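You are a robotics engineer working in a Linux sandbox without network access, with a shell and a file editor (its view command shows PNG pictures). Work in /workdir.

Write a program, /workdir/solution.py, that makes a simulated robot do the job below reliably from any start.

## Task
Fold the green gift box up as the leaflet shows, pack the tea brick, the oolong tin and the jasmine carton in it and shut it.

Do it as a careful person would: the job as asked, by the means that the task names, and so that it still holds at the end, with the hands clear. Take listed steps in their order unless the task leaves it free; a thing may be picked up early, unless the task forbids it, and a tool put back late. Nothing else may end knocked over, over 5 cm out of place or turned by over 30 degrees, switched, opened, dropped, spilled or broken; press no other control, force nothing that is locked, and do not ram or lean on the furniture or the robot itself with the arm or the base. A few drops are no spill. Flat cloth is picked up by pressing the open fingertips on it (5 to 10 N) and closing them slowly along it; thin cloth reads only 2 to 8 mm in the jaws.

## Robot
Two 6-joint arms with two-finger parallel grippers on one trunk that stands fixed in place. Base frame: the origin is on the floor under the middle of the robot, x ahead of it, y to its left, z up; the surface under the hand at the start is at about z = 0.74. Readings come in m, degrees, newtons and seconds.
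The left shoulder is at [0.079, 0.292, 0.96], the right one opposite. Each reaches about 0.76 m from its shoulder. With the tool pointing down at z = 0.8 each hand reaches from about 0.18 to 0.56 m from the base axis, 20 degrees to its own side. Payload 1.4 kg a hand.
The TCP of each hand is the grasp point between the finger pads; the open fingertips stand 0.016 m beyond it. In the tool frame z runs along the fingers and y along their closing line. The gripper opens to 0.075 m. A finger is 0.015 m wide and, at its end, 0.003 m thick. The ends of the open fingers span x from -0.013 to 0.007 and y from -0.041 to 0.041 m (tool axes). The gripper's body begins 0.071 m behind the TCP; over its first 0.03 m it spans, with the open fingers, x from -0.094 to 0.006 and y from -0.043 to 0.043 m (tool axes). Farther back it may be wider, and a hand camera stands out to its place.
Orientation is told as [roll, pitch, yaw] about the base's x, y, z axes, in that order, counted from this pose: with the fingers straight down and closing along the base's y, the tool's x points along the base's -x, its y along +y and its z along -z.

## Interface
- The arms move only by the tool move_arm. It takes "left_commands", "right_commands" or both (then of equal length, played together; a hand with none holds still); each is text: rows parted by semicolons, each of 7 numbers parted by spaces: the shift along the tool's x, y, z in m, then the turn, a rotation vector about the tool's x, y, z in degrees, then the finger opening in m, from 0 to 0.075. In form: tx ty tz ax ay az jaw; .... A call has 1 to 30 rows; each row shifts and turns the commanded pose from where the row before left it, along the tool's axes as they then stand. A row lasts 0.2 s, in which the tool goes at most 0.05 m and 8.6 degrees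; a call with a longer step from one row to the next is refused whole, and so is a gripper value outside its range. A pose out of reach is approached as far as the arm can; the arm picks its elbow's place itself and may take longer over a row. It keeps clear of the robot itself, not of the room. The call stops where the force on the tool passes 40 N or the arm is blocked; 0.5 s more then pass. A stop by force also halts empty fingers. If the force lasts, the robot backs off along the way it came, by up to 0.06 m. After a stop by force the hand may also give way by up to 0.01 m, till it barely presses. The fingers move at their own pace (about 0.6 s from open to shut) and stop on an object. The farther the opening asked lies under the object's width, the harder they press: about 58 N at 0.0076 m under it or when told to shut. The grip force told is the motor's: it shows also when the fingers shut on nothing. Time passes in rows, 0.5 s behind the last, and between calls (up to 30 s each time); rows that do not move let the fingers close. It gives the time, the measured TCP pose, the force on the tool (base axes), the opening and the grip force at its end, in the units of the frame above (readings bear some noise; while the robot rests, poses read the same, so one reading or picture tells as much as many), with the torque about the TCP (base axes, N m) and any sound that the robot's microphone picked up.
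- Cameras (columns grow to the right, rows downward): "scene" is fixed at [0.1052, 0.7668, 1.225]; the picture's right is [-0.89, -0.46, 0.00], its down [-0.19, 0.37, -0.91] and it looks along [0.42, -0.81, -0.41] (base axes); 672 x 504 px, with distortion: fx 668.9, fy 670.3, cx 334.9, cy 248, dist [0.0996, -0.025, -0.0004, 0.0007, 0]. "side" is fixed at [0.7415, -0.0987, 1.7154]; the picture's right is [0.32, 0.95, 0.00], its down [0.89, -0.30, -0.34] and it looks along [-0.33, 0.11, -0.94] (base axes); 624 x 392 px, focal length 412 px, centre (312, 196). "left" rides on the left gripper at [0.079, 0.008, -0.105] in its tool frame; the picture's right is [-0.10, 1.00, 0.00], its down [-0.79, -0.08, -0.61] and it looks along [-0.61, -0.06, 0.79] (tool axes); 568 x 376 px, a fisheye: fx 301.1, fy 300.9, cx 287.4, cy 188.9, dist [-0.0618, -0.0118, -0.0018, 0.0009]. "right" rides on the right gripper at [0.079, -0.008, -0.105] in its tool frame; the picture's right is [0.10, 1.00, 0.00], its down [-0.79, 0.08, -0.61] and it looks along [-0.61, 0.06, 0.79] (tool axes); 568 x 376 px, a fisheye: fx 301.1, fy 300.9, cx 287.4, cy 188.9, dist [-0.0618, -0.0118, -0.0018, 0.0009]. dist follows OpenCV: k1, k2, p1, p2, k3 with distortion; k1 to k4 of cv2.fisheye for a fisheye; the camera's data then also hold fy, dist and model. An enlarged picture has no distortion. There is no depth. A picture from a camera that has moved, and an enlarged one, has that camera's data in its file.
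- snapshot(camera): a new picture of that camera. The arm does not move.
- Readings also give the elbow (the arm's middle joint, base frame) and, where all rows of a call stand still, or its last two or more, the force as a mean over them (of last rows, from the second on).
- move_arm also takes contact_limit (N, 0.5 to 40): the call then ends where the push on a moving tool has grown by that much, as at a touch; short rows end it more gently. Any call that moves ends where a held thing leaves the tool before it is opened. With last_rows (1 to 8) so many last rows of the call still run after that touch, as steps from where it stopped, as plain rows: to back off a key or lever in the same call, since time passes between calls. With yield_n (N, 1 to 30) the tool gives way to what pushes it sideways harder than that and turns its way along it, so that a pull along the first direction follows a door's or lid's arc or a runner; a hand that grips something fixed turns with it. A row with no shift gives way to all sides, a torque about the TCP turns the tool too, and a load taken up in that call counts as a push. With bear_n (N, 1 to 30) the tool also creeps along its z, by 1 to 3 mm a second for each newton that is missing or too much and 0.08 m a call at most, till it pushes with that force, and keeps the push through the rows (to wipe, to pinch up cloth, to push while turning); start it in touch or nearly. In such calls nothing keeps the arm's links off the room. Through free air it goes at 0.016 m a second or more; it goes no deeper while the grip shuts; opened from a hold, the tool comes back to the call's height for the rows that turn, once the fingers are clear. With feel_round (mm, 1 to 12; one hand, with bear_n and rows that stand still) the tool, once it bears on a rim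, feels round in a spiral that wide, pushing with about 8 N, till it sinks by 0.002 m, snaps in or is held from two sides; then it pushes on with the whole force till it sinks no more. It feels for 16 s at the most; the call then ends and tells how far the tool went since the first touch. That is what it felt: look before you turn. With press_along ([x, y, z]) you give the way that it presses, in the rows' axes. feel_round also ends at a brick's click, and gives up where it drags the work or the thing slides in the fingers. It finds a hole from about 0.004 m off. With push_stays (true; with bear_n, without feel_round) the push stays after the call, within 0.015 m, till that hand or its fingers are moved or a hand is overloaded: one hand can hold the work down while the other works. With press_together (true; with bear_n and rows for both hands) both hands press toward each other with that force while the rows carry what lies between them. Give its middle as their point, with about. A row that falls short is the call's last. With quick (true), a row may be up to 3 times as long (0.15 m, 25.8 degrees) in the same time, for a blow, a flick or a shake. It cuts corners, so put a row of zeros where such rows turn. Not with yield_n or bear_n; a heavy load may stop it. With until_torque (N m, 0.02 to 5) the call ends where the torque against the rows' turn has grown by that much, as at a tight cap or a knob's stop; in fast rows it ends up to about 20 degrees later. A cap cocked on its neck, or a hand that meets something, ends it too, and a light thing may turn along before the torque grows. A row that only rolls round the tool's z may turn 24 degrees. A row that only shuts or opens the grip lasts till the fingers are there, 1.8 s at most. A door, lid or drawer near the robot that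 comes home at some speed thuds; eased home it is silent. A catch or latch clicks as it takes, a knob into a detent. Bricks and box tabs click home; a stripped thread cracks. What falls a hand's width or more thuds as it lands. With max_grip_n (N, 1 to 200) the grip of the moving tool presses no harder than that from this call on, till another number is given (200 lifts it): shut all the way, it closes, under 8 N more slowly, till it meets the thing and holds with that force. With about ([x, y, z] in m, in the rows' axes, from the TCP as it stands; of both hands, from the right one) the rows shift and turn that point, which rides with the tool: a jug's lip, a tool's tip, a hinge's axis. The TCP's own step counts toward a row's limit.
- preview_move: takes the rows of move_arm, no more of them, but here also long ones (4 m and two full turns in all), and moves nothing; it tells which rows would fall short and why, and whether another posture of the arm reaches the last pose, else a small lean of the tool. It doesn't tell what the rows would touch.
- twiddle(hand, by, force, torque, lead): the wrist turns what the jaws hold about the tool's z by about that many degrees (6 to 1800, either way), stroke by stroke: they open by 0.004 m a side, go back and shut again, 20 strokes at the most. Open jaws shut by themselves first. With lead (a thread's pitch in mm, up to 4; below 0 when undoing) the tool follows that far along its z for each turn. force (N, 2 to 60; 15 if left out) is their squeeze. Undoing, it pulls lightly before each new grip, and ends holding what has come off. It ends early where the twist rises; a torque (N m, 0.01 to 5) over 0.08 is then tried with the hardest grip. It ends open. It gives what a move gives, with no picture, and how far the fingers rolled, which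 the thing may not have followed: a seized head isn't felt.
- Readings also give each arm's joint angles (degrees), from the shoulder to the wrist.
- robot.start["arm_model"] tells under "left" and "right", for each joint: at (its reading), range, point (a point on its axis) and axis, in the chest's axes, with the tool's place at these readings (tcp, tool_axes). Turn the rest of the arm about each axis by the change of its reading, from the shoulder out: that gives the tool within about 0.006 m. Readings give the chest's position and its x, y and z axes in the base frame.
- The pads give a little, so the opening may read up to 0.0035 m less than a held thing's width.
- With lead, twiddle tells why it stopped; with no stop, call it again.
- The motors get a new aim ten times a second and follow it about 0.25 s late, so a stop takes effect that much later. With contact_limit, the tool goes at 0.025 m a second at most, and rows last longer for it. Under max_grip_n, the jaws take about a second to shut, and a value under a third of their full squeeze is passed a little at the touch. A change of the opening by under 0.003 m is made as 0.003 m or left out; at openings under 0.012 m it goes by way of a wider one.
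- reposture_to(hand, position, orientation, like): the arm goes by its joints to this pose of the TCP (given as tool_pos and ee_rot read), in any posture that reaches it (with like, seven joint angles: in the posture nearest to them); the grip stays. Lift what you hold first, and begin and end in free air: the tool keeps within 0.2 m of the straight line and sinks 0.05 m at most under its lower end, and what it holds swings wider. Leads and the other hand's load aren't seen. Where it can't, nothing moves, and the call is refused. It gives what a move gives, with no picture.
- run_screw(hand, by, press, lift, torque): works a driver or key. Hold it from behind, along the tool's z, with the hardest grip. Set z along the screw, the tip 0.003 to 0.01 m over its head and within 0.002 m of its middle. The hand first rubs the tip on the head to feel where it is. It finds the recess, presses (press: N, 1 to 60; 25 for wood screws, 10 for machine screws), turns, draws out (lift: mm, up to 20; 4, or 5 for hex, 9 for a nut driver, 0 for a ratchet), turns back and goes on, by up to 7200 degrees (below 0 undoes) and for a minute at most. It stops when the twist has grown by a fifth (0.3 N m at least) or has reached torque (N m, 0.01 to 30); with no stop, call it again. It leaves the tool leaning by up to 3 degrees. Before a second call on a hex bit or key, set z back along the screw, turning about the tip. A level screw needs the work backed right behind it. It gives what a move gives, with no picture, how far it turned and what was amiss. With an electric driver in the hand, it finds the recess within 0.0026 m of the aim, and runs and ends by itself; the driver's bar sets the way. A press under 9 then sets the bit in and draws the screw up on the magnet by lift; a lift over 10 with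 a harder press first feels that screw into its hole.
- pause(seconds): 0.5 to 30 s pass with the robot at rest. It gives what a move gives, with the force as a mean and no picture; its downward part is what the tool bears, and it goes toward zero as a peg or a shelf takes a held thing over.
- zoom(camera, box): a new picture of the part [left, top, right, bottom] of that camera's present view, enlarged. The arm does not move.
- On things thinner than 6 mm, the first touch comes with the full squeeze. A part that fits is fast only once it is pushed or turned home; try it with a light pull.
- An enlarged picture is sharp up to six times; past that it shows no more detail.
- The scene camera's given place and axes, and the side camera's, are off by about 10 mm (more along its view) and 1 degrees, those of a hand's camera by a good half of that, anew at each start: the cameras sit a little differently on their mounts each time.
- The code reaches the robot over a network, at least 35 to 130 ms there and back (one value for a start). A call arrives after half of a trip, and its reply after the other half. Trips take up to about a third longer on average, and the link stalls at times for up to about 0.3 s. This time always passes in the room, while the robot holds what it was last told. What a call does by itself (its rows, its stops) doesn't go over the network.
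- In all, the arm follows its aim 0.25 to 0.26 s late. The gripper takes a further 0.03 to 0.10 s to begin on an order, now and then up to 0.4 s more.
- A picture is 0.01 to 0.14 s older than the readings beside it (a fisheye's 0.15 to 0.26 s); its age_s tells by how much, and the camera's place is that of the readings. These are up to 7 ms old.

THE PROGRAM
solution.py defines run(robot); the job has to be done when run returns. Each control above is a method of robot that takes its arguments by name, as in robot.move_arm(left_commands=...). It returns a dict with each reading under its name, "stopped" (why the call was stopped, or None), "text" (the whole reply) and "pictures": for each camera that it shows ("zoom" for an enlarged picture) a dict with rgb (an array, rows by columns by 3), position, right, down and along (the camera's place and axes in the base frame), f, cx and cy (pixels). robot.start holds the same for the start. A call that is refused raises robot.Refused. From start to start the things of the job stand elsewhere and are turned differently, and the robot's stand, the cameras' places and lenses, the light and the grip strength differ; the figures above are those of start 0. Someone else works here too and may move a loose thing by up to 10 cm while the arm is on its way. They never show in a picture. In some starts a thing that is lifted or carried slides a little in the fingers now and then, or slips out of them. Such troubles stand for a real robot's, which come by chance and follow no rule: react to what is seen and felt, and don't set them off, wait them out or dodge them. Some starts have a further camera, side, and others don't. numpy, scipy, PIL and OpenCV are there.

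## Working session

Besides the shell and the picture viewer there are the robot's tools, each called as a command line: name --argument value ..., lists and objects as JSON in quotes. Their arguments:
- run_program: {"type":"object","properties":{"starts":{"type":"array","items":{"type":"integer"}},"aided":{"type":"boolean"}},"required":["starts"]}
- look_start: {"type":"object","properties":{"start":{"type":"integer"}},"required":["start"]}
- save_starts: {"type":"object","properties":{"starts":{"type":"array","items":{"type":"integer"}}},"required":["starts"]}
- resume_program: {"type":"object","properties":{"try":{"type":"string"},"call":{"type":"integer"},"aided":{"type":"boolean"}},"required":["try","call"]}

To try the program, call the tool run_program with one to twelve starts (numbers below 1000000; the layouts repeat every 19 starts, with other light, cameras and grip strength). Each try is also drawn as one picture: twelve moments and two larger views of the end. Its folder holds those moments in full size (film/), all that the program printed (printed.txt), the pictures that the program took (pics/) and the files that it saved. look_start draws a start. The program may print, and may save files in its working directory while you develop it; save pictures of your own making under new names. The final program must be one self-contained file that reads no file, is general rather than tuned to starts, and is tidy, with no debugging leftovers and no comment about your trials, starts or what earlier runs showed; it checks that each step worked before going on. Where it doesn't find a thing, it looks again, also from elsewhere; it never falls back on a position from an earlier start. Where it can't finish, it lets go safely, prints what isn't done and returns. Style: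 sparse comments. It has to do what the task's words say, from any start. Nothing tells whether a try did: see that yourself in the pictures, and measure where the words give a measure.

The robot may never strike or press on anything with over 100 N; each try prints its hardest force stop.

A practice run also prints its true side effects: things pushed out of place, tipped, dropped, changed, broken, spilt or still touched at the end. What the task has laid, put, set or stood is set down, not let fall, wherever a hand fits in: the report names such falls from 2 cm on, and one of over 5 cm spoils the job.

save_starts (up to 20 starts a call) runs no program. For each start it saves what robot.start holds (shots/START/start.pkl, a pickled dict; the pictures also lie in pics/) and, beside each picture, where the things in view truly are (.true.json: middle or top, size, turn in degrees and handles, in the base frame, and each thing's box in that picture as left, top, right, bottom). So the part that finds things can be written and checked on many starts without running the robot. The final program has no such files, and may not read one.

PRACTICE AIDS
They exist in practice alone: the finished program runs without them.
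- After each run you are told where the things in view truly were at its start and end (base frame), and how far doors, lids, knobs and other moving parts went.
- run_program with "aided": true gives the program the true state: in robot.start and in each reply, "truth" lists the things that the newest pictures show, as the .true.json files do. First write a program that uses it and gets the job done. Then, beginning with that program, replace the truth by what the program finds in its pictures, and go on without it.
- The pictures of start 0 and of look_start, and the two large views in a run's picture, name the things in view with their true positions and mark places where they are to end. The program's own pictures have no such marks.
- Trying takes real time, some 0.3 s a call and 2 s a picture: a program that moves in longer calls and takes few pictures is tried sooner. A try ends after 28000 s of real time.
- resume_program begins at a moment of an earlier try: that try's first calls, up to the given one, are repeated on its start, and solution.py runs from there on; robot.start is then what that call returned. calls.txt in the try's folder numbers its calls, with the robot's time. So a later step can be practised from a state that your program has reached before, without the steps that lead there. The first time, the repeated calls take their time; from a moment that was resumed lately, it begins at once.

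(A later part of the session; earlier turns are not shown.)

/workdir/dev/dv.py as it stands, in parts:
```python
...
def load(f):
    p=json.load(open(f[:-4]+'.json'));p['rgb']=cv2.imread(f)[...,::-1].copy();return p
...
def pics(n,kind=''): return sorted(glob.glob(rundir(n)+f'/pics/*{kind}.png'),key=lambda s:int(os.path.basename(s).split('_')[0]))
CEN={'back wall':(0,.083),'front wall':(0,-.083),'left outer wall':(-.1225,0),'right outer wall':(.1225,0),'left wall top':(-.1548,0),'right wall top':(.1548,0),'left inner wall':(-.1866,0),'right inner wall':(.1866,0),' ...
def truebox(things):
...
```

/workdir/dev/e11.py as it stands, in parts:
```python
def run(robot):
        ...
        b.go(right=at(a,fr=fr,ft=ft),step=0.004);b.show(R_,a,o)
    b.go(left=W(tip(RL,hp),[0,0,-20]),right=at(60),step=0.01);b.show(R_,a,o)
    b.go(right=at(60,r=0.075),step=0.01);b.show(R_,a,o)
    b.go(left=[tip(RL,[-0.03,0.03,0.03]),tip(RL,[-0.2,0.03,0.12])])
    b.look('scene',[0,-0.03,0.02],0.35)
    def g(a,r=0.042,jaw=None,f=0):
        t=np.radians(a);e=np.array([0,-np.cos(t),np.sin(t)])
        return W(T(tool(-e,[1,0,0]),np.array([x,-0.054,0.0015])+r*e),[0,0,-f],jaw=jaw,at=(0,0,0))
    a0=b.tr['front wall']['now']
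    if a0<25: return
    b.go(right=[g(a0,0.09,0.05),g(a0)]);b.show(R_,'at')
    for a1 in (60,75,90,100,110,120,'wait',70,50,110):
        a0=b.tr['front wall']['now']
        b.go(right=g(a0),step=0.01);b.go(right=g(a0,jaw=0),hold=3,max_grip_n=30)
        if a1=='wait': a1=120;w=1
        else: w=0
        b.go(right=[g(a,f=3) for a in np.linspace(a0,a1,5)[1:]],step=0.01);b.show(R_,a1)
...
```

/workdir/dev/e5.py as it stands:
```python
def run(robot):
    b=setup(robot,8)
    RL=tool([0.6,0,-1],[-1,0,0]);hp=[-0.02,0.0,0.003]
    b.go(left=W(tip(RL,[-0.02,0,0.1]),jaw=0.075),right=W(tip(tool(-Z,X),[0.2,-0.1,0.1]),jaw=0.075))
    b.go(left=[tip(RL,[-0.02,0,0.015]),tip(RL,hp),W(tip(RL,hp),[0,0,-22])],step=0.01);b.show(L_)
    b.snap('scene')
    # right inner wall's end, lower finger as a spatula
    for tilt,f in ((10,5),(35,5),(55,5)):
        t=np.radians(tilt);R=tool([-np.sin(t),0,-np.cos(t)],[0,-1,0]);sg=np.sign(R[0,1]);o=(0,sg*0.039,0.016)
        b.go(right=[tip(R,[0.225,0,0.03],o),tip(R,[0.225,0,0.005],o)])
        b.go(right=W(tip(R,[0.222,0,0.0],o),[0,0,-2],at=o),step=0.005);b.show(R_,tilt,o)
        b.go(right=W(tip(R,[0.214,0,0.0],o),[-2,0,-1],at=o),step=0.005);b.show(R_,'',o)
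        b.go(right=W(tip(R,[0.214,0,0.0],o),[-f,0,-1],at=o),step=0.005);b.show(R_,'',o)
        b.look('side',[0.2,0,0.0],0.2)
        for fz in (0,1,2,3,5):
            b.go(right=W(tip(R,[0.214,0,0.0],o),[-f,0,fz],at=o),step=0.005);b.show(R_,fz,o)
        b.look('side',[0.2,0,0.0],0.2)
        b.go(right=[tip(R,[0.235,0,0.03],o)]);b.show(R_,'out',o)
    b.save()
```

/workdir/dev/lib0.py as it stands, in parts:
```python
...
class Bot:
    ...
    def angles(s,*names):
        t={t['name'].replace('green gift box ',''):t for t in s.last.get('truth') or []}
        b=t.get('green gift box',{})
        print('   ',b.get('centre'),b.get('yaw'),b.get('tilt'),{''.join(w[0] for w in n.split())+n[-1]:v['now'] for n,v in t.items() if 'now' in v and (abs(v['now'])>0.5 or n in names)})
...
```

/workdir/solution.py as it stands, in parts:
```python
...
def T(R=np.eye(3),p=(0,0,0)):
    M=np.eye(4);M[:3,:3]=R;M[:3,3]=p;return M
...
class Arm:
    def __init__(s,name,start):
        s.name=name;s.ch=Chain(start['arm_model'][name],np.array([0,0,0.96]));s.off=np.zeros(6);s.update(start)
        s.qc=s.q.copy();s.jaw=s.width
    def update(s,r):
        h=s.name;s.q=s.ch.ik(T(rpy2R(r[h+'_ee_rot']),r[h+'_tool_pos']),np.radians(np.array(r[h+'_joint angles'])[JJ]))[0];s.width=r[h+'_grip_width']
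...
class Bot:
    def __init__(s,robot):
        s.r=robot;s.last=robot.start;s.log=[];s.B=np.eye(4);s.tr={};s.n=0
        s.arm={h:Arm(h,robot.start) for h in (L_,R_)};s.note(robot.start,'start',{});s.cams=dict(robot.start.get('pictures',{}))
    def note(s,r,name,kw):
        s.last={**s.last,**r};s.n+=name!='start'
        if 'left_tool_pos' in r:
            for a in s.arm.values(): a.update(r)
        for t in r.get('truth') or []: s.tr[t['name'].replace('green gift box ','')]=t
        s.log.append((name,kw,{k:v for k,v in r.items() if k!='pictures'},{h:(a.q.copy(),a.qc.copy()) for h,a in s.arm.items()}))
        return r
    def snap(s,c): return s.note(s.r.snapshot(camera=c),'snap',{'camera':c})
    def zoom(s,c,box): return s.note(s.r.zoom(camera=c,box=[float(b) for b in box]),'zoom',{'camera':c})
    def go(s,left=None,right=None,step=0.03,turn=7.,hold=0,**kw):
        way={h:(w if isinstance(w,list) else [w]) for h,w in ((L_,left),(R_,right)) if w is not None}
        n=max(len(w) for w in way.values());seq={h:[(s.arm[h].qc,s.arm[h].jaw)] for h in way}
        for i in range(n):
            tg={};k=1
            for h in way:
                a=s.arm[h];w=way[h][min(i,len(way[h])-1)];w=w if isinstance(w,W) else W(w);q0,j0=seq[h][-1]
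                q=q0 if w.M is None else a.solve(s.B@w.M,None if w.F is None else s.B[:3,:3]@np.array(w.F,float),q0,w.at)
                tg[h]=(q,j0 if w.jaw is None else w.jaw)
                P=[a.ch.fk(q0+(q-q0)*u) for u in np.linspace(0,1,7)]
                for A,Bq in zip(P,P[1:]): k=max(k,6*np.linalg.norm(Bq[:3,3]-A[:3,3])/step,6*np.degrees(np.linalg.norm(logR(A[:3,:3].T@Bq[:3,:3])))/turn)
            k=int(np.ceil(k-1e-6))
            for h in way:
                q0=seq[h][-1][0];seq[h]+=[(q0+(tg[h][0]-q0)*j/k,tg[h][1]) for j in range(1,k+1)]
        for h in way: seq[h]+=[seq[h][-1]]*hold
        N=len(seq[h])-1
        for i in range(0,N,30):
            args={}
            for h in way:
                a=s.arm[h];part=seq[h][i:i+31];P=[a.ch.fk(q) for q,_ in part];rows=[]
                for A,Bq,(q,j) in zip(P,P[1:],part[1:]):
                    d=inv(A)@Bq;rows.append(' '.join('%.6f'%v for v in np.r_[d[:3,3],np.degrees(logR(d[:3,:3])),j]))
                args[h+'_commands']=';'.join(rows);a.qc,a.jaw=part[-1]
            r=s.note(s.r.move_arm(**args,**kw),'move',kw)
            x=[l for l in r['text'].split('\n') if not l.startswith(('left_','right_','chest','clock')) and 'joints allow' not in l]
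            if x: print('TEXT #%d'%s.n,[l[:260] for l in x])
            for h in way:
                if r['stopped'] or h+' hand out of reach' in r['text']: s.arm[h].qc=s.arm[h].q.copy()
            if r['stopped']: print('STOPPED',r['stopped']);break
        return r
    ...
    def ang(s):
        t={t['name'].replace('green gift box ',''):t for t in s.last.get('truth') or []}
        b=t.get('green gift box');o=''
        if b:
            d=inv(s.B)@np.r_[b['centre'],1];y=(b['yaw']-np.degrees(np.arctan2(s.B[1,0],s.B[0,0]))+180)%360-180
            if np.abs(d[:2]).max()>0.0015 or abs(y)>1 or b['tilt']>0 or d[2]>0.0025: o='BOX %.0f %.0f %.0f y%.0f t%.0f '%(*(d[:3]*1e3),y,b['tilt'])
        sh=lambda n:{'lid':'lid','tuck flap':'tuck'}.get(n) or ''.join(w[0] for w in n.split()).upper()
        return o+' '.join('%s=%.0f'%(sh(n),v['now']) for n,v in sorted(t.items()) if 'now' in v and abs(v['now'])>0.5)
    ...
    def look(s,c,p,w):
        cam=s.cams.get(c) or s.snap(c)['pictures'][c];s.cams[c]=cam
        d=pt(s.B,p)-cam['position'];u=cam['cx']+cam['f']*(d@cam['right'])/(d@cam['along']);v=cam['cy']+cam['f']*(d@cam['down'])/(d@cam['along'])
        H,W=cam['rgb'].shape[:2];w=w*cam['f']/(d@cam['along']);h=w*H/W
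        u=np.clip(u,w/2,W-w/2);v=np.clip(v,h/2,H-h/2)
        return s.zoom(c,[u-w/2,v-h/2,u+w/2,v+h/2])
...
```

View /workdir/view/a.png

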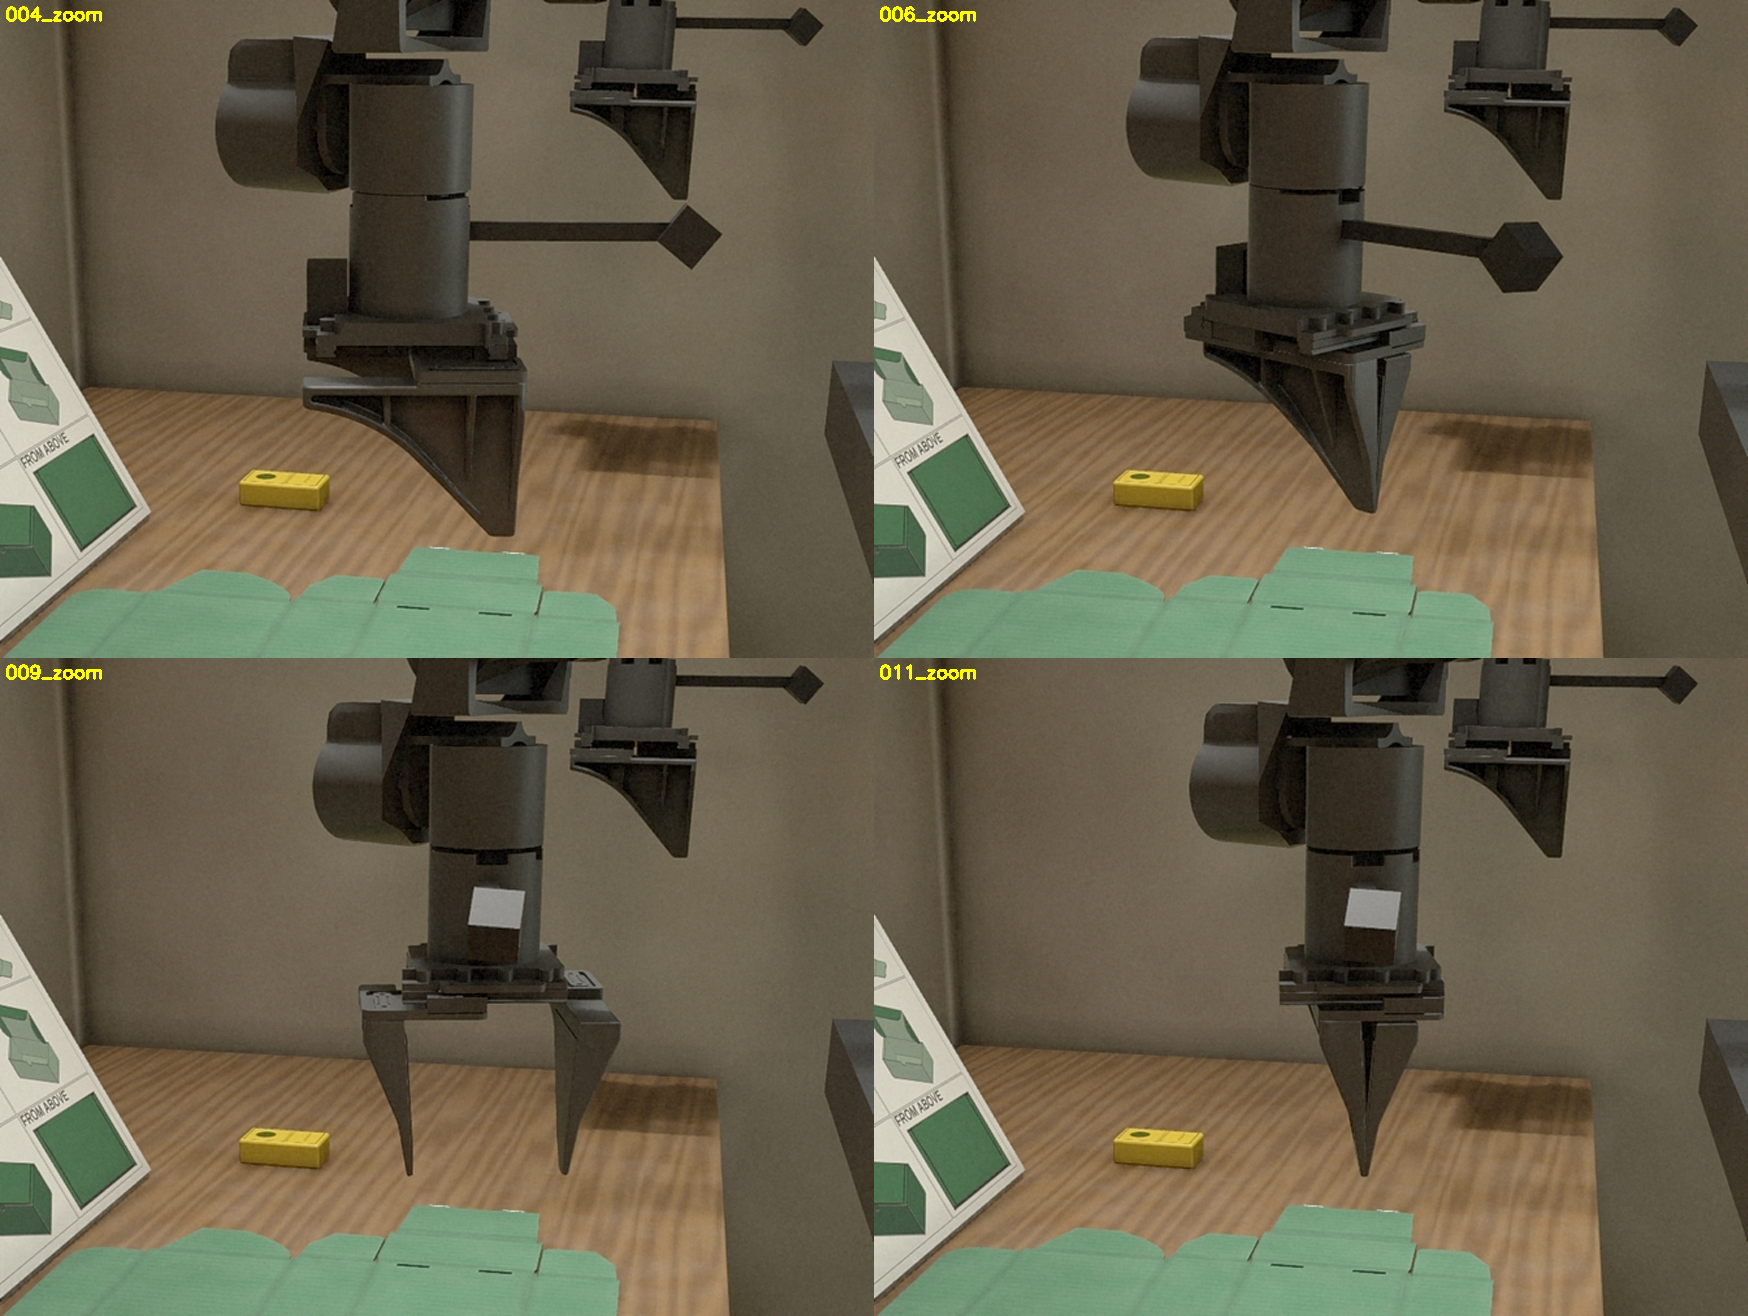

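```bash
cd /workdir/dev; mkdir -p old; cp *.py old/; cat > s1_math.py <<'E'
"""Folds the green gift box from its flat blank, packs the three teas and shuts the lid."""
import cv2
import numpy as np
from scipy.optimize import least_squares
from scipy.spatial.transform import Rotation

X, Y, Z = np.eye(3)
LEFT, RIGHT = 'left', 'right'
DOWN = np.diag([-1., 1., -1.])
TABLE = 0.74


class GiveUp(Exception):
    pass


def unit(v):
    v = np.asarray(v, float)
    return v / np.linalg.norm(v, axis=-1, keepdims=True)


def spin(axis, rad):
    k = np.array([[0, -axis[2], axis[1]], [axis[2], 0, -axis[0]], [-axis[1], axis[0], 0]])
    return np.eye(3) + np.sin(rad) * k + (1 - np.cos(rad)) * k @ k


def rot(axis, deg):
    return spin(unit(axis), np.radians(deg))


def rotvec(R):
    return Rotation.from_matrix(R).as_rotvec()


def pose(R=np.eye(3), p=(0, 0, 0)):
    M = np.eye(4)
    M[:3, :3], M[:3, 3] = R, p
    return M


def inv(M):
    return pose(M[:3, :3].T, -M[:3, :3].T @ M[:3, 3])


def twist(v):
    angle = np.linalg.norm(v[3:])
    return pose(spin(v[3:] / angle, angle) if angle > 0 else np.eye(3), v[:3])


def untwist(M):
    return np.r_[M[:3, 3], rotvec(M[:3, :3])]


def apply(M, p):
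    return np.asarray(p, float) @ M[:3, :3].T + M[:3, 3]


def flat_pose(x, y, yaw, z=TABLE):
    return pose(rot(Z, yaw), (x, y, z))


def yaw_of(M):
    return np.degrees(np.arctan2(M[1, 0], M[0, 0]))


def wrap(deg):
    return (deg + 180) % 360 - 180


def attitude(along, stalk):
    """Tool axes with the fingers pointing `along` and the camera stalk toward `stalk`."""
    z = unit(along)
    x = unit(np.asarray(stalk, float) - z * (z @ stalk))
    return np.c_[x, np.cross(z, x), z]


class Chain:
    """Kinematics of one arm, as its joints read."""
    MOVING = [0, 1, 3, 4, 5, 6]

    def __init__(self, model, chest):
        k = self.MOVING
        self.rest = np.radians(np.array(model['at'])[k])
        self.limits = np.radians(np.array(model['range'])[k])
        self.points = np.array(model['point'])[k] + chest
        self.axes = unit(np.array(model['axis'])[k])
        self.tool = pose(Rotation.from_matrix(np.array(model['tool_axes']).T).as_matrix(), model['tcp'] + chest)

    def full(self, q):
        R, p, points, axes = np.eye(3), np.zeros(3), [], []
        for point, axis, angle in zip(self.points, self.axes, q - self.rest):
            points.append(R @ point + p)
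            axes.append(R @ axis)
            turn = spin(axis, angle)
            p, R = p + R @ (point - turn @ point), R @ turn
        M, points, axes = pose(R, p) @ self.tool, np.array(points), np.array(axes)
        return M, np.r_[np.cross(axes, M[:3, 3] - points).T, axes.T], points

    def fk(self, q):
        return self.full(q)[0]

    def ik(self, M, q):
        for _ in range(60):
            F, J, _ = self.full(q)
            err = np.r_[M[:3, 3] - F[:3, 3], 0.2 * rotvec(M[:3, :3] @ F[:3, :3].T)]
            if np.linalg.norm(err) < 1e-5:
                break
            J[3:] *= 0.2
            step = np.linalg.solve(J.T @ J + 1e-5 * np.eye(6), J.T @ err)
            q = np.clip(q + step * min(1, 0.4 / np.abs(step).max()), *self.limits.T)
        return q, np.linalg.norm(err)


class Picture:
    """An image with its lens model and the camera's pose in the base frame."""

    def __init__(self, data):
        self.rgb = data['rgb']
        self.h, self.w = self.rgb.shape[:2]
        axes = np.c_[data['right'], data['down'], data['along']]
        self.pose = pose(Rotation.from_matrix(axes).as_matrix(), data['position'])
        self.f = np.array([data['f'], data.get('fy', data['f'])])
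        self.c = np.array([data['cx'], data['cy']], float)
        self.k = np.array(data.get('dist', [0] * 5), float)
        self.fisheye = data.get('model') == 'fisheye'

    def pixels(self, P):
        k = self.k
        if self.fisheye:
            r = np.hypot(P[..., 0], P[..., 1]) + 1e-12
            t = np.minimum(np.arctan2(r, P[..., 2]), 1.5)
            xy = P[..., :2] * (t * np.polyval([*k[3::-1], 1], t * t) / r)[..., None]
        else:
            xy = P[..., :2] / np.maximum(P[..., 2:], 1e-3)
            x, y = xy[..., 0], xy[..., 1]
            r2 = np.minimum(x * x + y * y, 1.)
            skew = np.stack([2 * k[2] * x * y + k[3] * (r2 + 2 * x * x), k[2] * (r2 + 2 * y * y) + 2 * k[3] * x * y], -1)
            xy = xy * np.polyval([k[4], k[1], k[0], 1], r2)[..., None] + skew
        return xy * self.f + self.c

    def project(self, P, camera=None):
        camera = self.pose if camera is None else camera
        return self.pixels((np.asarray(P, float) - camera[:3, 3]) @ camera[:3, :3])

    def rays(self, uv):
        d = (np.asarray(uv, float) - self.c) / self.f
        if self.fisheye:
            r = np.linalg.norm(d, axis=-1) + 1e-12
            t = r
            for _ in range(12):
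                t = r / np.polyval([*self.k[3::-1], 1], np.minimum(t, 1.4) ** 2)
            return np.concatenate([d * (np.sin(t) / r)[..., None], np.cos(t)[..., None]], -1)
        v = np.concatenate([d, np.ones_like(d[..., :1])], -1)
        for _ in range(6):
            v[..., :2] += d - (self.pixels(v) - self.c) / self.f
        return unit(v)


def sample(image, uv, outside=np.nan):
    uv = np.clip(uv, -1e4, 1e4).astype(np.float32) - 0.5
    return cv2.remap(image, uv[..., 0], uv[..., 1], cv2.INTER_LINEAR, borderValue=(outside,) * 4)


E
cat > s2_box.py <<'E'
# Box frame: origin on the table under the middle of the base, x to the right, y toward the lid.
HALF = 0.0015


def card_panels():
    """name: (parent, point on the crease, crease axis, outline on the flat blank)."""
    def across_x(half):
        return half + [(-x, y) for x, y in half[::-1]]

    def across_y(half):
        return half + [(x, -y) for x, y in half[::-1]]

    front = [(90, -54), (90, -111.5), (10.7, -111.5), (9.3, -106.2), (5.3, -102.2), (0.1, -100.8)]
    tuck = [(77, 216.2), (77, 247), (75.5, 254.7), (71.1, 261.1), (64.7, 265.5), (57, 267)]
    ear = [(90, 57.3), (135.5, 57.3), (139.2, 61), (139.2, 93.5), (114.2, 107.8), (90, 109.3)]
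    wing = [(82, 113.9), (90.4, 115.3), (97.8, 118.8), (105.5, 124.5), (114, 133.7), (122.2, 144.6),
            (130.3, 158.4), (130.3, 192), (82, 208.5)]
    cut = {'base': (None, (0, 0), X, across_x([(93, -54), (93, 54)])),
           'front': ('base', (0, -54), -X, across_x(front)),
           'back': ('base', (0, 54), X, across_x([(90, 54), (90, 112)])),
           'lid': ('back', (0, 112), X, across_x([(82, 112), (82, 216.2)])),
           'tuck': ('lid', (0, 216.2), X, across_x(tuck))}
    sides = {'front ear': ('front', 90, [(x, -y) for x, y in ear]),
             'back ear': ('back', 90, ear),
             'outer': ('base', 93, across_y([(93, 54), (98, 55), (151.3, 55)])),
             'top': ('outer', 151.3, across_y([(151.3, 51.2), (158, 50.9)])),
             'inner': ('top', 158, across_y([(158, 50.9), (213, 48.2)])),
             'wing': ('lid', 82, wing)}
    for name, (parent, crease, outline) in sides.items():
        for side in (-1, 1):
            cut[name, side] = (parent if parent in cut else (parent, side), (side * crease, 0), -side * Y,
                               [(side * x, y) for x, y in outline])
    panels = {}
    for name, (parent, crease, axis, outline) in cut.items():
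        outline = np.array(outline, np.float32) / 1000
        if cv2.contourArea(outline, True) < 0:
            outline = outline[::-1].copy()
        panels[name] = (parent, np.r_[np.array(crease) / 1000, HALF], axis, outline)
    return panels


PANELS = card_panels()
NAMES = list(PANELS)
SLOTS = [np.array([(84, 16.7), (84, 39.5), (88.7, 39.5), (88.7, 16.7)])[::sx * sy] * (sx, sy) / 1000
         for sx in (1, -1) for sy in (1, -1)]
CENTROID = np.array([0, 0.055, 0])


def panel_frames(angles):
    """For each panel, what takes its points from the flat blank to the box frame."""
    frames = {'base': np.eye(4)}
    for name, (parent, crease, axis, _) in PANELS.items():
        if parent:
            R = rot(axis, angles.get(name, 0.))
            frames[name] = frames[parent] @ pose(R, crease - R @ crease)
    return frames


def edge_samples(step=0.003):
    """Points along all outlines: their panel, the panel across the edge (-1 if cut), place, direction."""
    rows = []
    for i, name in enumerate(NAMES):
        for loop in [PANELS[name][3]] + (SLOTS if name == 'base' else []):
            for a, b in zip(loop, np.roll(loop, -1, 0)):
                count, d = int(round(np.linalg.norm(b - a) / step)), unit(b - a)
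                for p in a + np.outer(np.arange(count) + 0.5, b - a) / max(count, 1):
                    beyond = float(p[0] + d[1] * 5e-4), float(p[1] - d[0] * 5e-4)
                    across = [j for j, other in enumerate(NAMES)
                              if j != i and cv2.pointPolygonTest(PANELS[other][3], beyond, False) > 0]
                    rows.append((i, (across + [-1])[0], *p, HALF, *d, 0))
    rows = np.array(rows)
    return rows[:, 0].astype(int), rows[:, 1].astype(int), rows[:, 2:5], rows[:, 5:8]


EDGE_PANEL, EDGE_ACROSS, EDGE_POINT, EDGE_DIR = edge_samples()


E
cat > s3_flat.py <<'E'
def greenness(rgb):
    a = rgb.astype(np.float32)
    return (a[..., 1] - a[..., 0]) / (a[..., 1] + a[..., 0] + 12)


def find_blank(views):
    """Rough pose of the flat blank from (picture, camera pose) pairs, and how well it matches."""
    cell = 0.005
    xs, ys = np.arange(-0.1, 0.95, cell), np.arange(-0.65, 0.65, cell)
    grid = np.stack([*np.meshgrid(xs, ys, indexing='ij'), np.full((len(xs), len(ys)), TABLE)], -1)
    vote = np.zeros(grid.shape[:2], np.float32)
    for picture, camera in views:
        seen = np.nan_to_num(sample(greenness(picture.rgb), picture.project(grid, camera)))
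        vote += np.clip(seen / 0.1, -1, 1)
    vote, best = np.clip(vote, -1, 1), (-1, None)
    for yaw in range(0, 360, 3):
        shape = np.zeros((117, 117), np.uint8)
        for *_, outline in PANELS.values():
            corners = outline @ rot(Z, yaw)[:2, :2].T / cell + 58
            cv2.fillPoly(shape, [np.round(corners[:, ::-1]).astype(np.int32)], 1)
        rim = cv2.dilate(shape, np.ones((11, 11), np.uint8)) - shape
        template = (shape / shape.sum() - rim / rim.sum()).astype(np.float32) / 2
        _, score, _, (j, i) = cv2.minMaxLoc(cv2.matchTemplate(vote, template, cv2.TM_CCORR))
        if score > best[0]:
            best = score, flat_pose(xs[i + 58], ys[j + 58], yaw)
    return best[::-1]


def fit_flat(picture, camera, widths=(25, 16, 10, 6, 4, 3, 3)):
    """Refines the camera's pose in the box frame on the flat blank's outline: pose, information, inliers."""
    cut = EDGE_ACROSS < 0
    P, D = EDGE_POINT[cut] + HALF * Z, EDGE_DIR[cut]
    smooth = cv2.GaussianBlur(picture.rgb.astype(np.float32), (0, 0), 0.6)
    contrast, green, rows = smooth[..., 1] - smooth[..., 0], greenness(smooth), np.arange(len(P))
    for width in widths:
        uv = picture.project(P, camera)
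        normal = unit(picture.project(P + D * 1e-3, camera) - uv + 1e-9) @ [[0, 1], [-1, 0]]
        normal *= np.sign(((picture.project(P + np.cross(D, Z) * 1e-3, camera) - uv) * normal).sum(1))[:, None]
        steps = np.arange(-width - 2, width + 2.1, 0.5)
        line = uv[:, None] + normal[:, None] * steps[:, None]
        profile, hue, steps = np.nan_to_num(sample(contrast, line)), sample(green, line), steps[4:-4]
        drop = profile[:, 3:-5] - profile[:, 5:-3]
        score = np.where((hue[:, :-8] > 0.10) & (hue[:, 8:] < 0.06), drop, 0) * np.exp(-0.5 * (steps / width) ** 2)
        j = np.clip(score.argmax(1), 1, len(steps) - 2)
        a, b, c = drop[rows, j - 1], drop[rows, j], drop[rows, j + 1]
        found = score[rows, j] > 2
        if found.sum() < 20:
            return camera, None, 0
        err = (steps[j] + 0.5 * np.clip(0.5 * (a - c) / np.minimum(a - 2 * b + c, -1e-6), -1, 1))[found]
        J = np.array([((picture.project(P, camera @ twist(v)) - uv) * normal).sum(1) for v in np.eye(6) * 1e-5])
        J, x = J.T[found] / 1e-5, np.zeros(6)
        for _ in range(6):
            weight = 1 / (1 + ((err - J @ x) / (width / 5)) ** 2) ** 2
            info = J.T @ (J * weight[:, None])
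            x = np.linalg.solve(info + np.diag([1e4] * 3 + [4e2] * 3) * width, J.T @ (weight * err))
        camera = camera @ twist(x)
    return camera, info, int((np.abs(err - J @ x) < 1.2).sum())


E
cat > s4_rig.py <<'E'
STIFFNESS = np.array([80., 80., 80., 10., 10., 10.])
TIP = np.array([0, 0, 0.016])
OPEN = 0.075


class Way:
    """A waypoint: the tool's point `at` is at p with the attitude R and pushes with `force`."""

    def __init__(self, R, p, force=(0, 0, 0), jaw=None, at=TIP):
        self.at, self.force, self.jaw = np.asarray(at, float), np.asarray(force, float), jaw
        self.pose = pose(R, p - R @ self.at)


class Arm:
    def __init__(self, name, start):
        self.name, self.side = name, 1 if name == LEFT else -1
        self.chain = Chain(start['arm_model'][name], np.array(start['chest position']))
        self.offset, self.mount = np.zeros(6), np.zeros(6)
        self.read(start)
        self.goal, self.target, self.jaw = self.q, self.q, self.width

    def read(self, reply):
        get = lambda key: np.array(reply[f'{self.name}_{key}'])
        R = Rotation.from_euler('xyz', get('ee_rot'), degrees=True).as_matrix() @ DOWN
        self.q = self.chain.ik(pose(R, get('tool_pos')), np.radians(get('joint angles')[Chain.MOVING]))[0]
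        self.width = float(get('grip_width'))

    @property
    def pose(self):
        return self.chain.fk(self.q + self.offset)

    def solve(self, M, seed=None):
        """Joint readings for the true tool pose M, or None if it is out of reach."""
        q, miss = self.chain.ik(M, (self.target if seed is None else seed) + self.offset)
        return q - self.offset if miss < 1e-3 else None

    def lead(self, q, force, at):
        """How far the soft joints must be told beyond q to push with this force."""
        M, J, _ = self.chain.full(q)
        return J.T @ np.r_[force, np.cross(M[:3, :3] @ at, force)] / STIFFNESS

    def push(self, at=TIP):
        """The force with which the point `at` pushes, from how far the joints trail their command."""
        M, J, _ = self.chain.full(self.q)
        J = J[:3] + np.cross(J[3:].T, M[:3, :3] @ at).T
        weight = 1 / np.array([.5, .5, .5, .08, .08, .08])
        return np.linalg.lstsq(J.T * weight[:, None], STIFFNESS * (self.goal - self.q) * weight, rcond=None)[0]


class Rig:
    """Moves both soft arms by their joints, in the frame of the box."""

    def __init__(self, robot):
        self.robot = robot
        self.arms = {name: Arm(name, robot.start) for name in (LEFT, RIGHT)}
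        self.box = np.eye(4)
        self.heard = ''

    def call(self, control, **args):
        reply = getattr(self.robot, control)(**args)
        if 'left_tool_pos' in reply:
            for arm in self.arms.values():
                arm.read(reply)
        self.heard += reply['text']
        return reply

    def where(self, hand, at=TIP):
        return apply(inv(self.box) @ self.arms[hand].pose, at)

    def force(self, hand, at=TIP):
        return self.box[:3, :3].T @ self.arms[hand].push(at)

    def go(self, ways, frame=None, **options):
        """ways: for each hand a Way or a list of them; the lists are played side by side."""
        frame, paths = self.box if frame is None else frame, {}
        for hand, way in ways.items():
            arm, paths[hand] = self.arms[hand], []
            q, jaw = arm.target, arm.jaw
            for w in way if isinstance(way, list) else [way]:
                q, jaw = arm.solve(frame @ w.pose, q), jaw if w.jaw is None else w.jaw
                if q is None:
                    raise GiveUp(f'the {hand} hand cannot reach a pose that it needs')
                paths[hand].append((q + arm.lead(q, frame[:3, :3] @ w.force, w.at), jaw))
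            arm.target = q
        return self.play(paths, **options)

    def play(self, paths, step=0.03, turn=7., hold=0, **options):
        """Plays lists of (joints, jaw); tells whether the arms were told all of it."""
        rows = {hand: [(self.arms[hand].goal, self.arms[hand].jaw)] for hand in paths}
        for i in range(max(map(len, paths.values()))):
            ends, count = {hand: path[min(i, len(path) - 1)] for hand, path in paths.items()}, 1
            for hand, (q, _) in ends.items():
                along = [self.arms[hand].chain.fk(x) for x in np.linspace(rows[hand][-1][0], q, 7)]
                for a, b in zip(along, along[1:]):
                    d = untwist(inv(a) @ b) * 6
                    count = max(count, np.linalg.norm(d[:3]) / step, np.degrees(np.linalg.norm(d[3:])) / turn)
            for hand, (q, jaw) in ends.items():
                rows[hand] += [(x, jaw) for x in np.linspace(rows[hand][-1][0], q, int(np.ceil(count)) + 1)[1:]]
        for hand in rows:
            rows[hand] += rows[hand][-1:] * hold
        for first in range(0, len(rows[hand]) - 1, 30):
            texts = {}
            for hand in rows:
                arm, part = self.arms[hand], rows[hand][first:first + 31]
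                poses = [arm.chain.fk(q) for q, _ in part]
                steps = [untwist(inv(a) @ b) for a, b in zip(poses, poses[1:])]
                texts[hand + '_commands'] = ';'.join(' '.join(f'{v:.6f}' for v in (*d[:3], *np.degrees(d[3:]), jaw))
                                                     for d, (_, jaw) in zip(steps, part[1:]))
                arm.goal, arm.jaw = part[-1]
            reply = self.call('move_arm', **texts, **options)
            short = [hand for hand in rows if reply['stopped'] or f'{hand} hand out of reach' in reply['text']]
            for hand in short:
                self.arms[hand].goal = self.arms[hand].target = self.arms[hand].q
            if short:
                return False
        return True

    def jaws(self, hand, opening, **options):
        return self.play({hand: [(self.arms[hand].goal, opening)]}, **options)

    def settle(self, *hands):
        """Takes up what friction has left between free hands and their targets."""
        arms = [self.arms[hand] for hand in hands]
        return self.play({a.name: [(a.goal + np.clip(a.target - a.q, -0.015, 0.015), a.jaw)] for a in arms})


E
cat > s5_cal.py <<'E'
class Calibration:
    """Joint offsets, camera mounts and the blank's poses, from the hand cameras' views of the flat blank."""
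    SPREAD = np.r_[[0.05] * 6, 0.004, 0.004, 0.012, [0.008] * 3]

    def __init__(self, rig):
        self.rig, self.views, self.places = rig, [], []

    def moved(self, guess):
        self.places.append(np.r_[guess[:2, 3], np.radians(yaw_of(guess))])
        self.guess, self.rig.box = self.places[-1], guess

    def add(self, hand, picture, camera, info):
        arm = self.rig.arms[hand]
        spread = np.linalg.inv(info + np.eye(6)) * 4 + np.diag([0.0006] * 3 + [0.002] * 3) ** 2
        whiten = np.linalg.cholesky(np.linalg.inv(spread)).T
        self.views.append((arm, arm.q, inv(arm.chain.fk(arm.q)) @ picture.pose, camera, whiten, len(self.places) - 1))
        self.solve()

    def solve(self):
        left, right = self.rig.arms[LEFT], self.rig.arms[RIGHT]

        def residuals(x):
            out = [x[:24] / np.tile(self.SPREAD, 2), [(x[24] - TABLE) / 0.0005], (x[-3:] - self.guess) / [.05, .05, .1]]
            for arm, q, mount, camera, whiten, place in self.views:
                own, (bx, by, yaw) = x[:12] if arm is left else x[12:24], x[25 + 3 * place:28 + 3 * place]
                seen = flat_pose(bx, by, np.degrees(yaw), x[24]) @ camera
                out.append(whiten @ untwist(inv(seen) @ arm.chain.fk(q + own[:6]) @ mount @ twist(own[6:])))
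            return np.concatenate(out)

        x = np.r_[left.offset, left.mount, right.offset, right.mount, self.rig.box[2, 3], np.ravel(self.places)]
        fit = least_squares(residuals, x, loss='soft_l1', f_scale=2, x_scale=0.01, max_nfev=8)
        left.offset, left.mount, right.offset, right.mount = fit.x[:24].reshape(4, 6)
        self.places, self.cost = list(fit.x[25:].reshape(-1, 3)), fit.cost
        bx, by, yaw = self.places[-1]
        self.rig.box = flat_pose(bx, by, np.degrees(yaw), fit.x[24])


E
cat > s6_job.py <<'E'
class Job(Rig):
    def __init__(self, robot):
        super().__init__(robot)
        self.calibration = Calibration(self)

    def shoot(self, camera):
        """A picture and the camera's best known pose in the base frame."""
        picture = Picture(self.call('snapshot', camera=camera)['pictures'][camera])
        if camera not in self.arms:
            return picture, picture.pose
        arm = self.arms[camera]
        return picture, arm.pose @ inv(arm.chain.fk(arm.q)) @ picture.pose @ twist(arm.mount)

    def park(self, *hands):
        return self.go({h: Way(DOWN, (0.27, 0.40 * self.arms[h].side, 0.98), jaw=OPEN) for h in hands}, np.eye(4))

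    def view_flat(self, hand):
        picture, camera = self.shoot(hand)
        camera = inv(self.box) @ camera
        best = (None, None, 0)
        for nudge in ((0, 0), (.08, 0), (-.08, 0), (0, .08), (0, -.08)):
            fit = fit_flat(picture, fit_flat(picture, camera @ twist(np.r_[0, 0, 0, nudge, 0]))[0], (8, 5, 3, 3))
            best = max(best, fit, key=lambda f: f[2])
            if best[2] > 350:
                break
        if best[2] > 200:
            self.calibration.add(hand, picture, *best[:2])
        return best[2]

    def viewpoint(self, hand, target, yaw, lean, pitch, distance):
        """The tool pose from which the hand's camera looks at the target."""
        side = self.arms[hand].side
        R = rot(X, -lean * side) @ rot(Y, pitch) @ rot(Z, -yaw * side) @ DOWN
        return Way(R, target - R @ (-0.61, 0, 0.79) * distance, at=(0.079, 0, -0.105))

    def calibrate(self):
        for hand, arm in self.arms.items():
            for view in VIEWPOINTS:
                way = self.viewpoint(hand, apply(self.box, CENTROID), *view)
                if arm.solve(way.pose) is not None and self.go({hand: way}, np.eye(4), step=0.04, turn=8, hold=1):
                    self.view_flat(hand)
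            self.park(hand)


VIEWPOINTS = [(20, 35, -5, .27), (0, 10, 15, .24), (-25, 0, 15, .28), (40, -10, 20, .26), (80, -15, 0, .25),
              (125, 0, -15, .27), (110, 15, -30, .33), (60, 15, 0, .24)]
E
cat > dbg.py <<'E'
import pickle, time
np.set_printoptions(suppress=True, precision=4, linewidth=200)
CEN={'back wall':(0,.083),'front wall':(0,-.083),'left outer wall':(-.1225,0),'right outer wall':(.1225,0),'left wall top':(-.1548,0),'right wall top':(.1548,0),'left inner wall':(-.1866,0),'right inner wall':(.1866,0),'lid':(0,.1645),'left front ear':(-.1137,-.0817),'right front ear':(.1137,-.0817),'left back ear':(-.1137,.0817),'right back ear':(.1137,.0817)}
TN={'front wall':'front','back wall':'back','lid':'lid','tuck flap':'tuck'}
for w,s in (('left',-1),('right',1)):
    for a,b in (('front ear','front ear'),('back ear','back ear'),('outer wall','outer'),('wall top','top'),('inner wall','inner'),('lid wing','wing')): TN[w+' '+a]=(b,s)
def short(n): return n if isinstance(n,str) else 'LR'[n[1]>0]+{'front ear':'fe','back ear':'be'}.get(n[0],n[0][:3])
def fm(v,k='%.1f'): return ' '.join(k%x for x in np.ravel(v))
class Dbg(Job):
    def __init__(s,robot):
        s.n=0;s.log=[];s.tr={};s.live={};super().__init__(robot);s.take(robot.start)
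    def take(s,r):
        if r.get('truth'):
            s.live={t['name'].replace('green gift box ',''):t for t in r['truth']};s.tr.update(s.live)
    def call(s,control,**a):
        r=super().call(control,**a);s.n+=1;s.take(r)
        s.log.append(dict(n=s.n,control=control,args=a,reply={k:v for k,v in r.items() if k!='pictures'},box=s.box.copy(),arms={h:dict(q=x.q,goal=x.goal,target=x.target,offset=x.offset,mount=x.mount,jaw=x.jaw,width=x.width) for h,x in s.arms.items()}))
        x=[l for l in r['text'].split('\n') if l.strip() and not l.startswith(('left_','right_','chest','clock')) and 'joints allow' not in l]
        if x and control=='move_arm': print('TEXT #%d'%s.n,[l[:230] for l in x])
        return r
    def true_box(s):
        b=s.tr['green gift box'];return flat_pose(*b['centre'][:2],b['yaw'])
    def true_angles(s): return {TN[n]:t['now'] for n,t in s.tr.items() if n in TN}
    def state(s):
        o='';b=s.live.get('green gift box')
        if b:
            d=apply(inv(s.box),b['centre'])-[0,0,HALF];y=wrap(b['yaw']-yaw_of(s.box))
            if np.abs(d).max()>0.0015 or abs(y)>1 or b['tilt']>0: o='BOX %s y%.0f t%.0f '%(fm(d*1e3,'%.0f'),y,b['tilt'])
        return o+' '.join('%s=%.0f'%(short(TN[n]),t['now']) for n,t in sorted(s.live.items()) if n in TN and abs(t['now'])>1.5)
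    def show(s,h,tag='',at=TIP):
        print(tag,'#%d'%s.n,h[0],fm(1e3*s.where(h,at)),'| f',fm(s.force(h,at)),'g%.1f'%(1e3*s.arms[h].width),s.state())
    def peek(s,c,p=(0,0,0.03),w=0.35):
        if not hasattr(s,'cams'): s.cams={}
        cam=s.cams.get(c) or s.call('snapshot',camera=c)['pictures'][c];s.cams[c]=cam
        d=apply(s.box,p)-cam['position'];u=cam['cx']+cam['f']*(d@cam['right'])/(d@cam['along']);v=cam['cy']+cam['f']*(d@cam['down'])/(d@cam['along'])
        H,W=cam['rgb'].shape[:2];w=w*cam['f']/(d@cam['along']);h=w*H/W
        u=np.clip(u,w/2,W-w/2);v=np.clip(v,h/2,H-h/2)
        return s.call('zoom',camera=c,box=[float(x) for x in (u-w/2,v-h/2,u+w/2,v+h/2)])
    def save(s): pickle.dump(dict(log=s.log,model=s.robot.start.get('arm_model')),open('log.pkl','wb'))
def run(robot):
    b=Dbg(robot)
    try: main(b)
    except GiveUp as e: print('GIVEUP',e)
    finally: b.save()
E
cat > mk.sh <<'E'
#!/bin/bash
cd /workdir/dev; cat s[0-9]*_*.py dbg.py "$@" > ../solution.py; python3 -c "import ast;ast.parse(open('../solution.py').read())"
E
cat > x1.py <<'E'
def main(b):
    b.park(LEFT,RIGHT)
    B,score=find_blank([b.shoot('scene')])
    print('rough',score,fm(B[:2,3]*1e3),yaw_of(B))
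    b.calibration.moved(B)
    v=b.view_flat
    def vf(h):
        t=time.time();n=v(h);print(h,n,'cost %.1f'%b.calibration.cost,fm(b.box[:3,3]*1e3),'%.2f'%yaw_of(b.box),fm(np.degrees(b.arms[h].offset)),'t%.1f'%(time.time()-t))
    b.view_flat=vf
    b.calibrate()
    print(fm(b.true_box()[:2,3]*1e3),yaw_of(b.true_box()))
E
./mk.sh x1.py; python3 -c "
import pickle;print(pickle.load(open('/workdir/shots/8/start.pkl','rb')).keys())"
```

```text
dict_keys(['stopped', 'text', 'clock', 'left_tool_pos', 'left_ee_rot', 'left_contact_force', 'left_wrist_torque', 'left_grip_width', 'left_finger_force', 'left_joint angles', 'left_elbow', 'right_tool_pos', 'right_ee_rot', 'right_contact_force', 'right_wrist_torque', 'right_grip_width', 'right_finger_force', 'right_joint angles', 'right_elbow', 'chest position', 'chest axes', 'pictures', 'arm_model'])
```

run_program --starts '[1]' --aided true

```text
start 1: the program ran to its end; ended at 34 s after 20 calls; force stops 0; side effects: none; picture: runs/017_start1/film.png
truly, at the start (base frame, m): green gift box middle [0.416, -0.169, 0.741], turned 175.0 degrees; tea brick middle [0.422, 0.198, 0.75], turned -94.0 degrees; green gift box inside top [0.415, -0.173, 0.743], turned 175.0 degrees; oolong tin middle [0.396, 0.279, 0.751], turned -149.0 degrees; jasmine carton middle [0.462, -0.5, 0.751], turned 97.0 degrees; green gift box right back ear middle [0.296, -0.241, 0.741], turned to 0.0 degrees (shut 90.0, open 0.0); green gift box right outer wall middle [0.294, -0.159, 0.741], turned to -0.0 degrees (shut 90.0, open 0.0); green gift box back wall middle [0.409, -0.252, 0.741], turned to -0.0 degrees (shut 90.0, open 0.0); green gift box right lid wing middle [0.299, -0.325, 0.741], turned to 0.0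 degrees (shut 90.0, open 0.0); green gift box right wall top middle [0.261, -0.156, 0.741], turned to 0.0 degrees (shut 90.0, open 0.0); green gift box right inner wall middle [0.23, -0.153, 0.741], turned to 0.0 degrees (shut 90.0, open 0.0); green gift box lid middle [0.402, -0.333, 0.741], turned to -0.0 degrees (shut 90.0, open 0.0); green gift box right front ear middle [0.309, -0.078, 0.741], turned to -0.0 degrees (shut 90.0, open 0.0); green gift box front wall middle [0.423, -0.087, 0.741], turned to 0.0 degrees (shut 90.0, open 0.0); green gift box tuck flap middle [0.395, -0.41, 0.741], turned to -0.0 degrees (shut 90.0, open 0.0); green gift box left back ear middle [0.522, -0.26, 0.741], turned to 0.0 degrees (shut 90.0, open 0.0)
truly, at the end (base frame, m): green gift box middle [0.416, -0.169, 0.741], turned 175.0 degrees; tea brick middle [0.422, 0.198, 0.75], turned -94.0 degrees; green gift box inside top [0.415, -0.173, 0.743], turned 175.0 degrees; oolong tin middle [0.396, 0.279, 0.751], turned -149.0 degrees; jasmine carton middle [0.462, -0.5, 0.751], turned 97.0 degrees; green gift box right lid wing middle [0.299, -0.325, 0.741], turned to 0.0 degrees (shut 90.0, open 0.0); green gift box tuck flap middle [0.395, -0.41, 0.741], turned to -0.0 degrees (shut 90.0, open 0.0); green gift box lid middle [0.402, -0.333, 0.741], turned to -0.0 degrees (shut 90.0, open 0.0); green gift box right back ear middle [0.296, -0.241, 0.741], turned to 0.0 degrees (shut 90.0, open 0.0); green gift box back wall middle [0.409, -0.252, 0.741], turned to -0.0 degrees (shut 90.0, open 0.0); green gift box right outer wall middle [0.294, -0.159, 0.741], turned to -0.0 degrees (shut 90.0, open 0.0); green gift box left lid wing middle [0.505, -0.342, 0.741], turned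 to 0.0 degrees (shut 90.0, open 0.0); green gift box right wall top middle [0.261, -0.156, 0.741], turned to 0.0 degrees (shut 90.0, open 0.0); green gift box right inner wall middle [0.23, -0.153, 0.741], turned to 0.0 degrees (shut 90.0, open 0.0); green gift box left back ear middle [0.522, -0.26, 0.741], turned to 0.0 degrees (shut 90.0, open 0.0); green gift box right front ear middle [0.309, -0.078, 0.741], turned to -0.0 degrees (shut 90.0, open 0.0)
truly, parts that move: green gift box right back ear turns from 90 (shut) to 0 (open) degrees: 0 at the start, 0 to 0 on the way, 0 at the end; green gift box right outer wall turns from 90 (shut) to 0 (open) degrees: -0 at the start, -0 to -0 on the way, -0 at the end; green gift box back wall turns from 90 (shut) to 0 (open) degrees: -0 at the start, -0 to -0 on the way, -0 at the end; green gift box right lid wing turns from 90 (shut) to 0 (open) degrees: 0 at the start, 0 to 0 on the way, 0 at the end; green gift box right wall top turns from 90 (shut) to 0 (open) degrees: 0 at the start, 0 to 0 on the way, 0 at the end; green gift box right inner wall turns from 90 (shut) to 0 (open) degrees: 0 at the start, 0 to 0 on the way, 0 at the end; green gift box lid turns from 90 (shut) to 0 (open) degrees: -0 at the start, -0 to -0 on the way, -0 at the end; green gift box right front ear turns from 90 (shut) to 0 (open) degrees: -0 at the start, -0 to -0 on the way, -0 at the end
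rough 0.837751030921936 380.0 -135.0 177.0
left 406 cost 35.6 405.0 -149.4 740.2 176.59 -0.0 -0.2 0.1 -0.2 0.4 -0.0 t0.8
left 491 cost 21.7 419.0 -160.7 739.6 176.34 -0.1 0.2 0.4 -0.5 0.6 -0.1 t1.1
right 470 cost 50.9 418.3 -165.1 740.6 176.11 0.3 -0.0 -0.0 -0.0 0.1 -0.2 t1.1
right 433 cost 23.6 418.6 -166.5 739.9 175.78 0.6 0.1 0.1 0.3 0.6 -0.3 t1.0
right 453 cost 4.9 412.4 -175.2 740.0 173.98 -0.7 -0.5 0.7 0.5 0.9 -0.1 t1.2
right 397 cost 5.2 413.4 -175.5 740.0 174.07 -0.7 -0.4 0.6 0.5 1.0 -0.1 t1.1
right 341 cost 7.3 413.2 -176.6 740.0 174.05 -0.9 -0.3 0.4 0.7 1.1 -0.3 t1.7
right 400 cost 8.4 413.4 -176.8 740.0 174.08 -0.9 -0.3 0.4 0.6 1.2 -0.3 t1.5
416.0 -169.0 175.0
```

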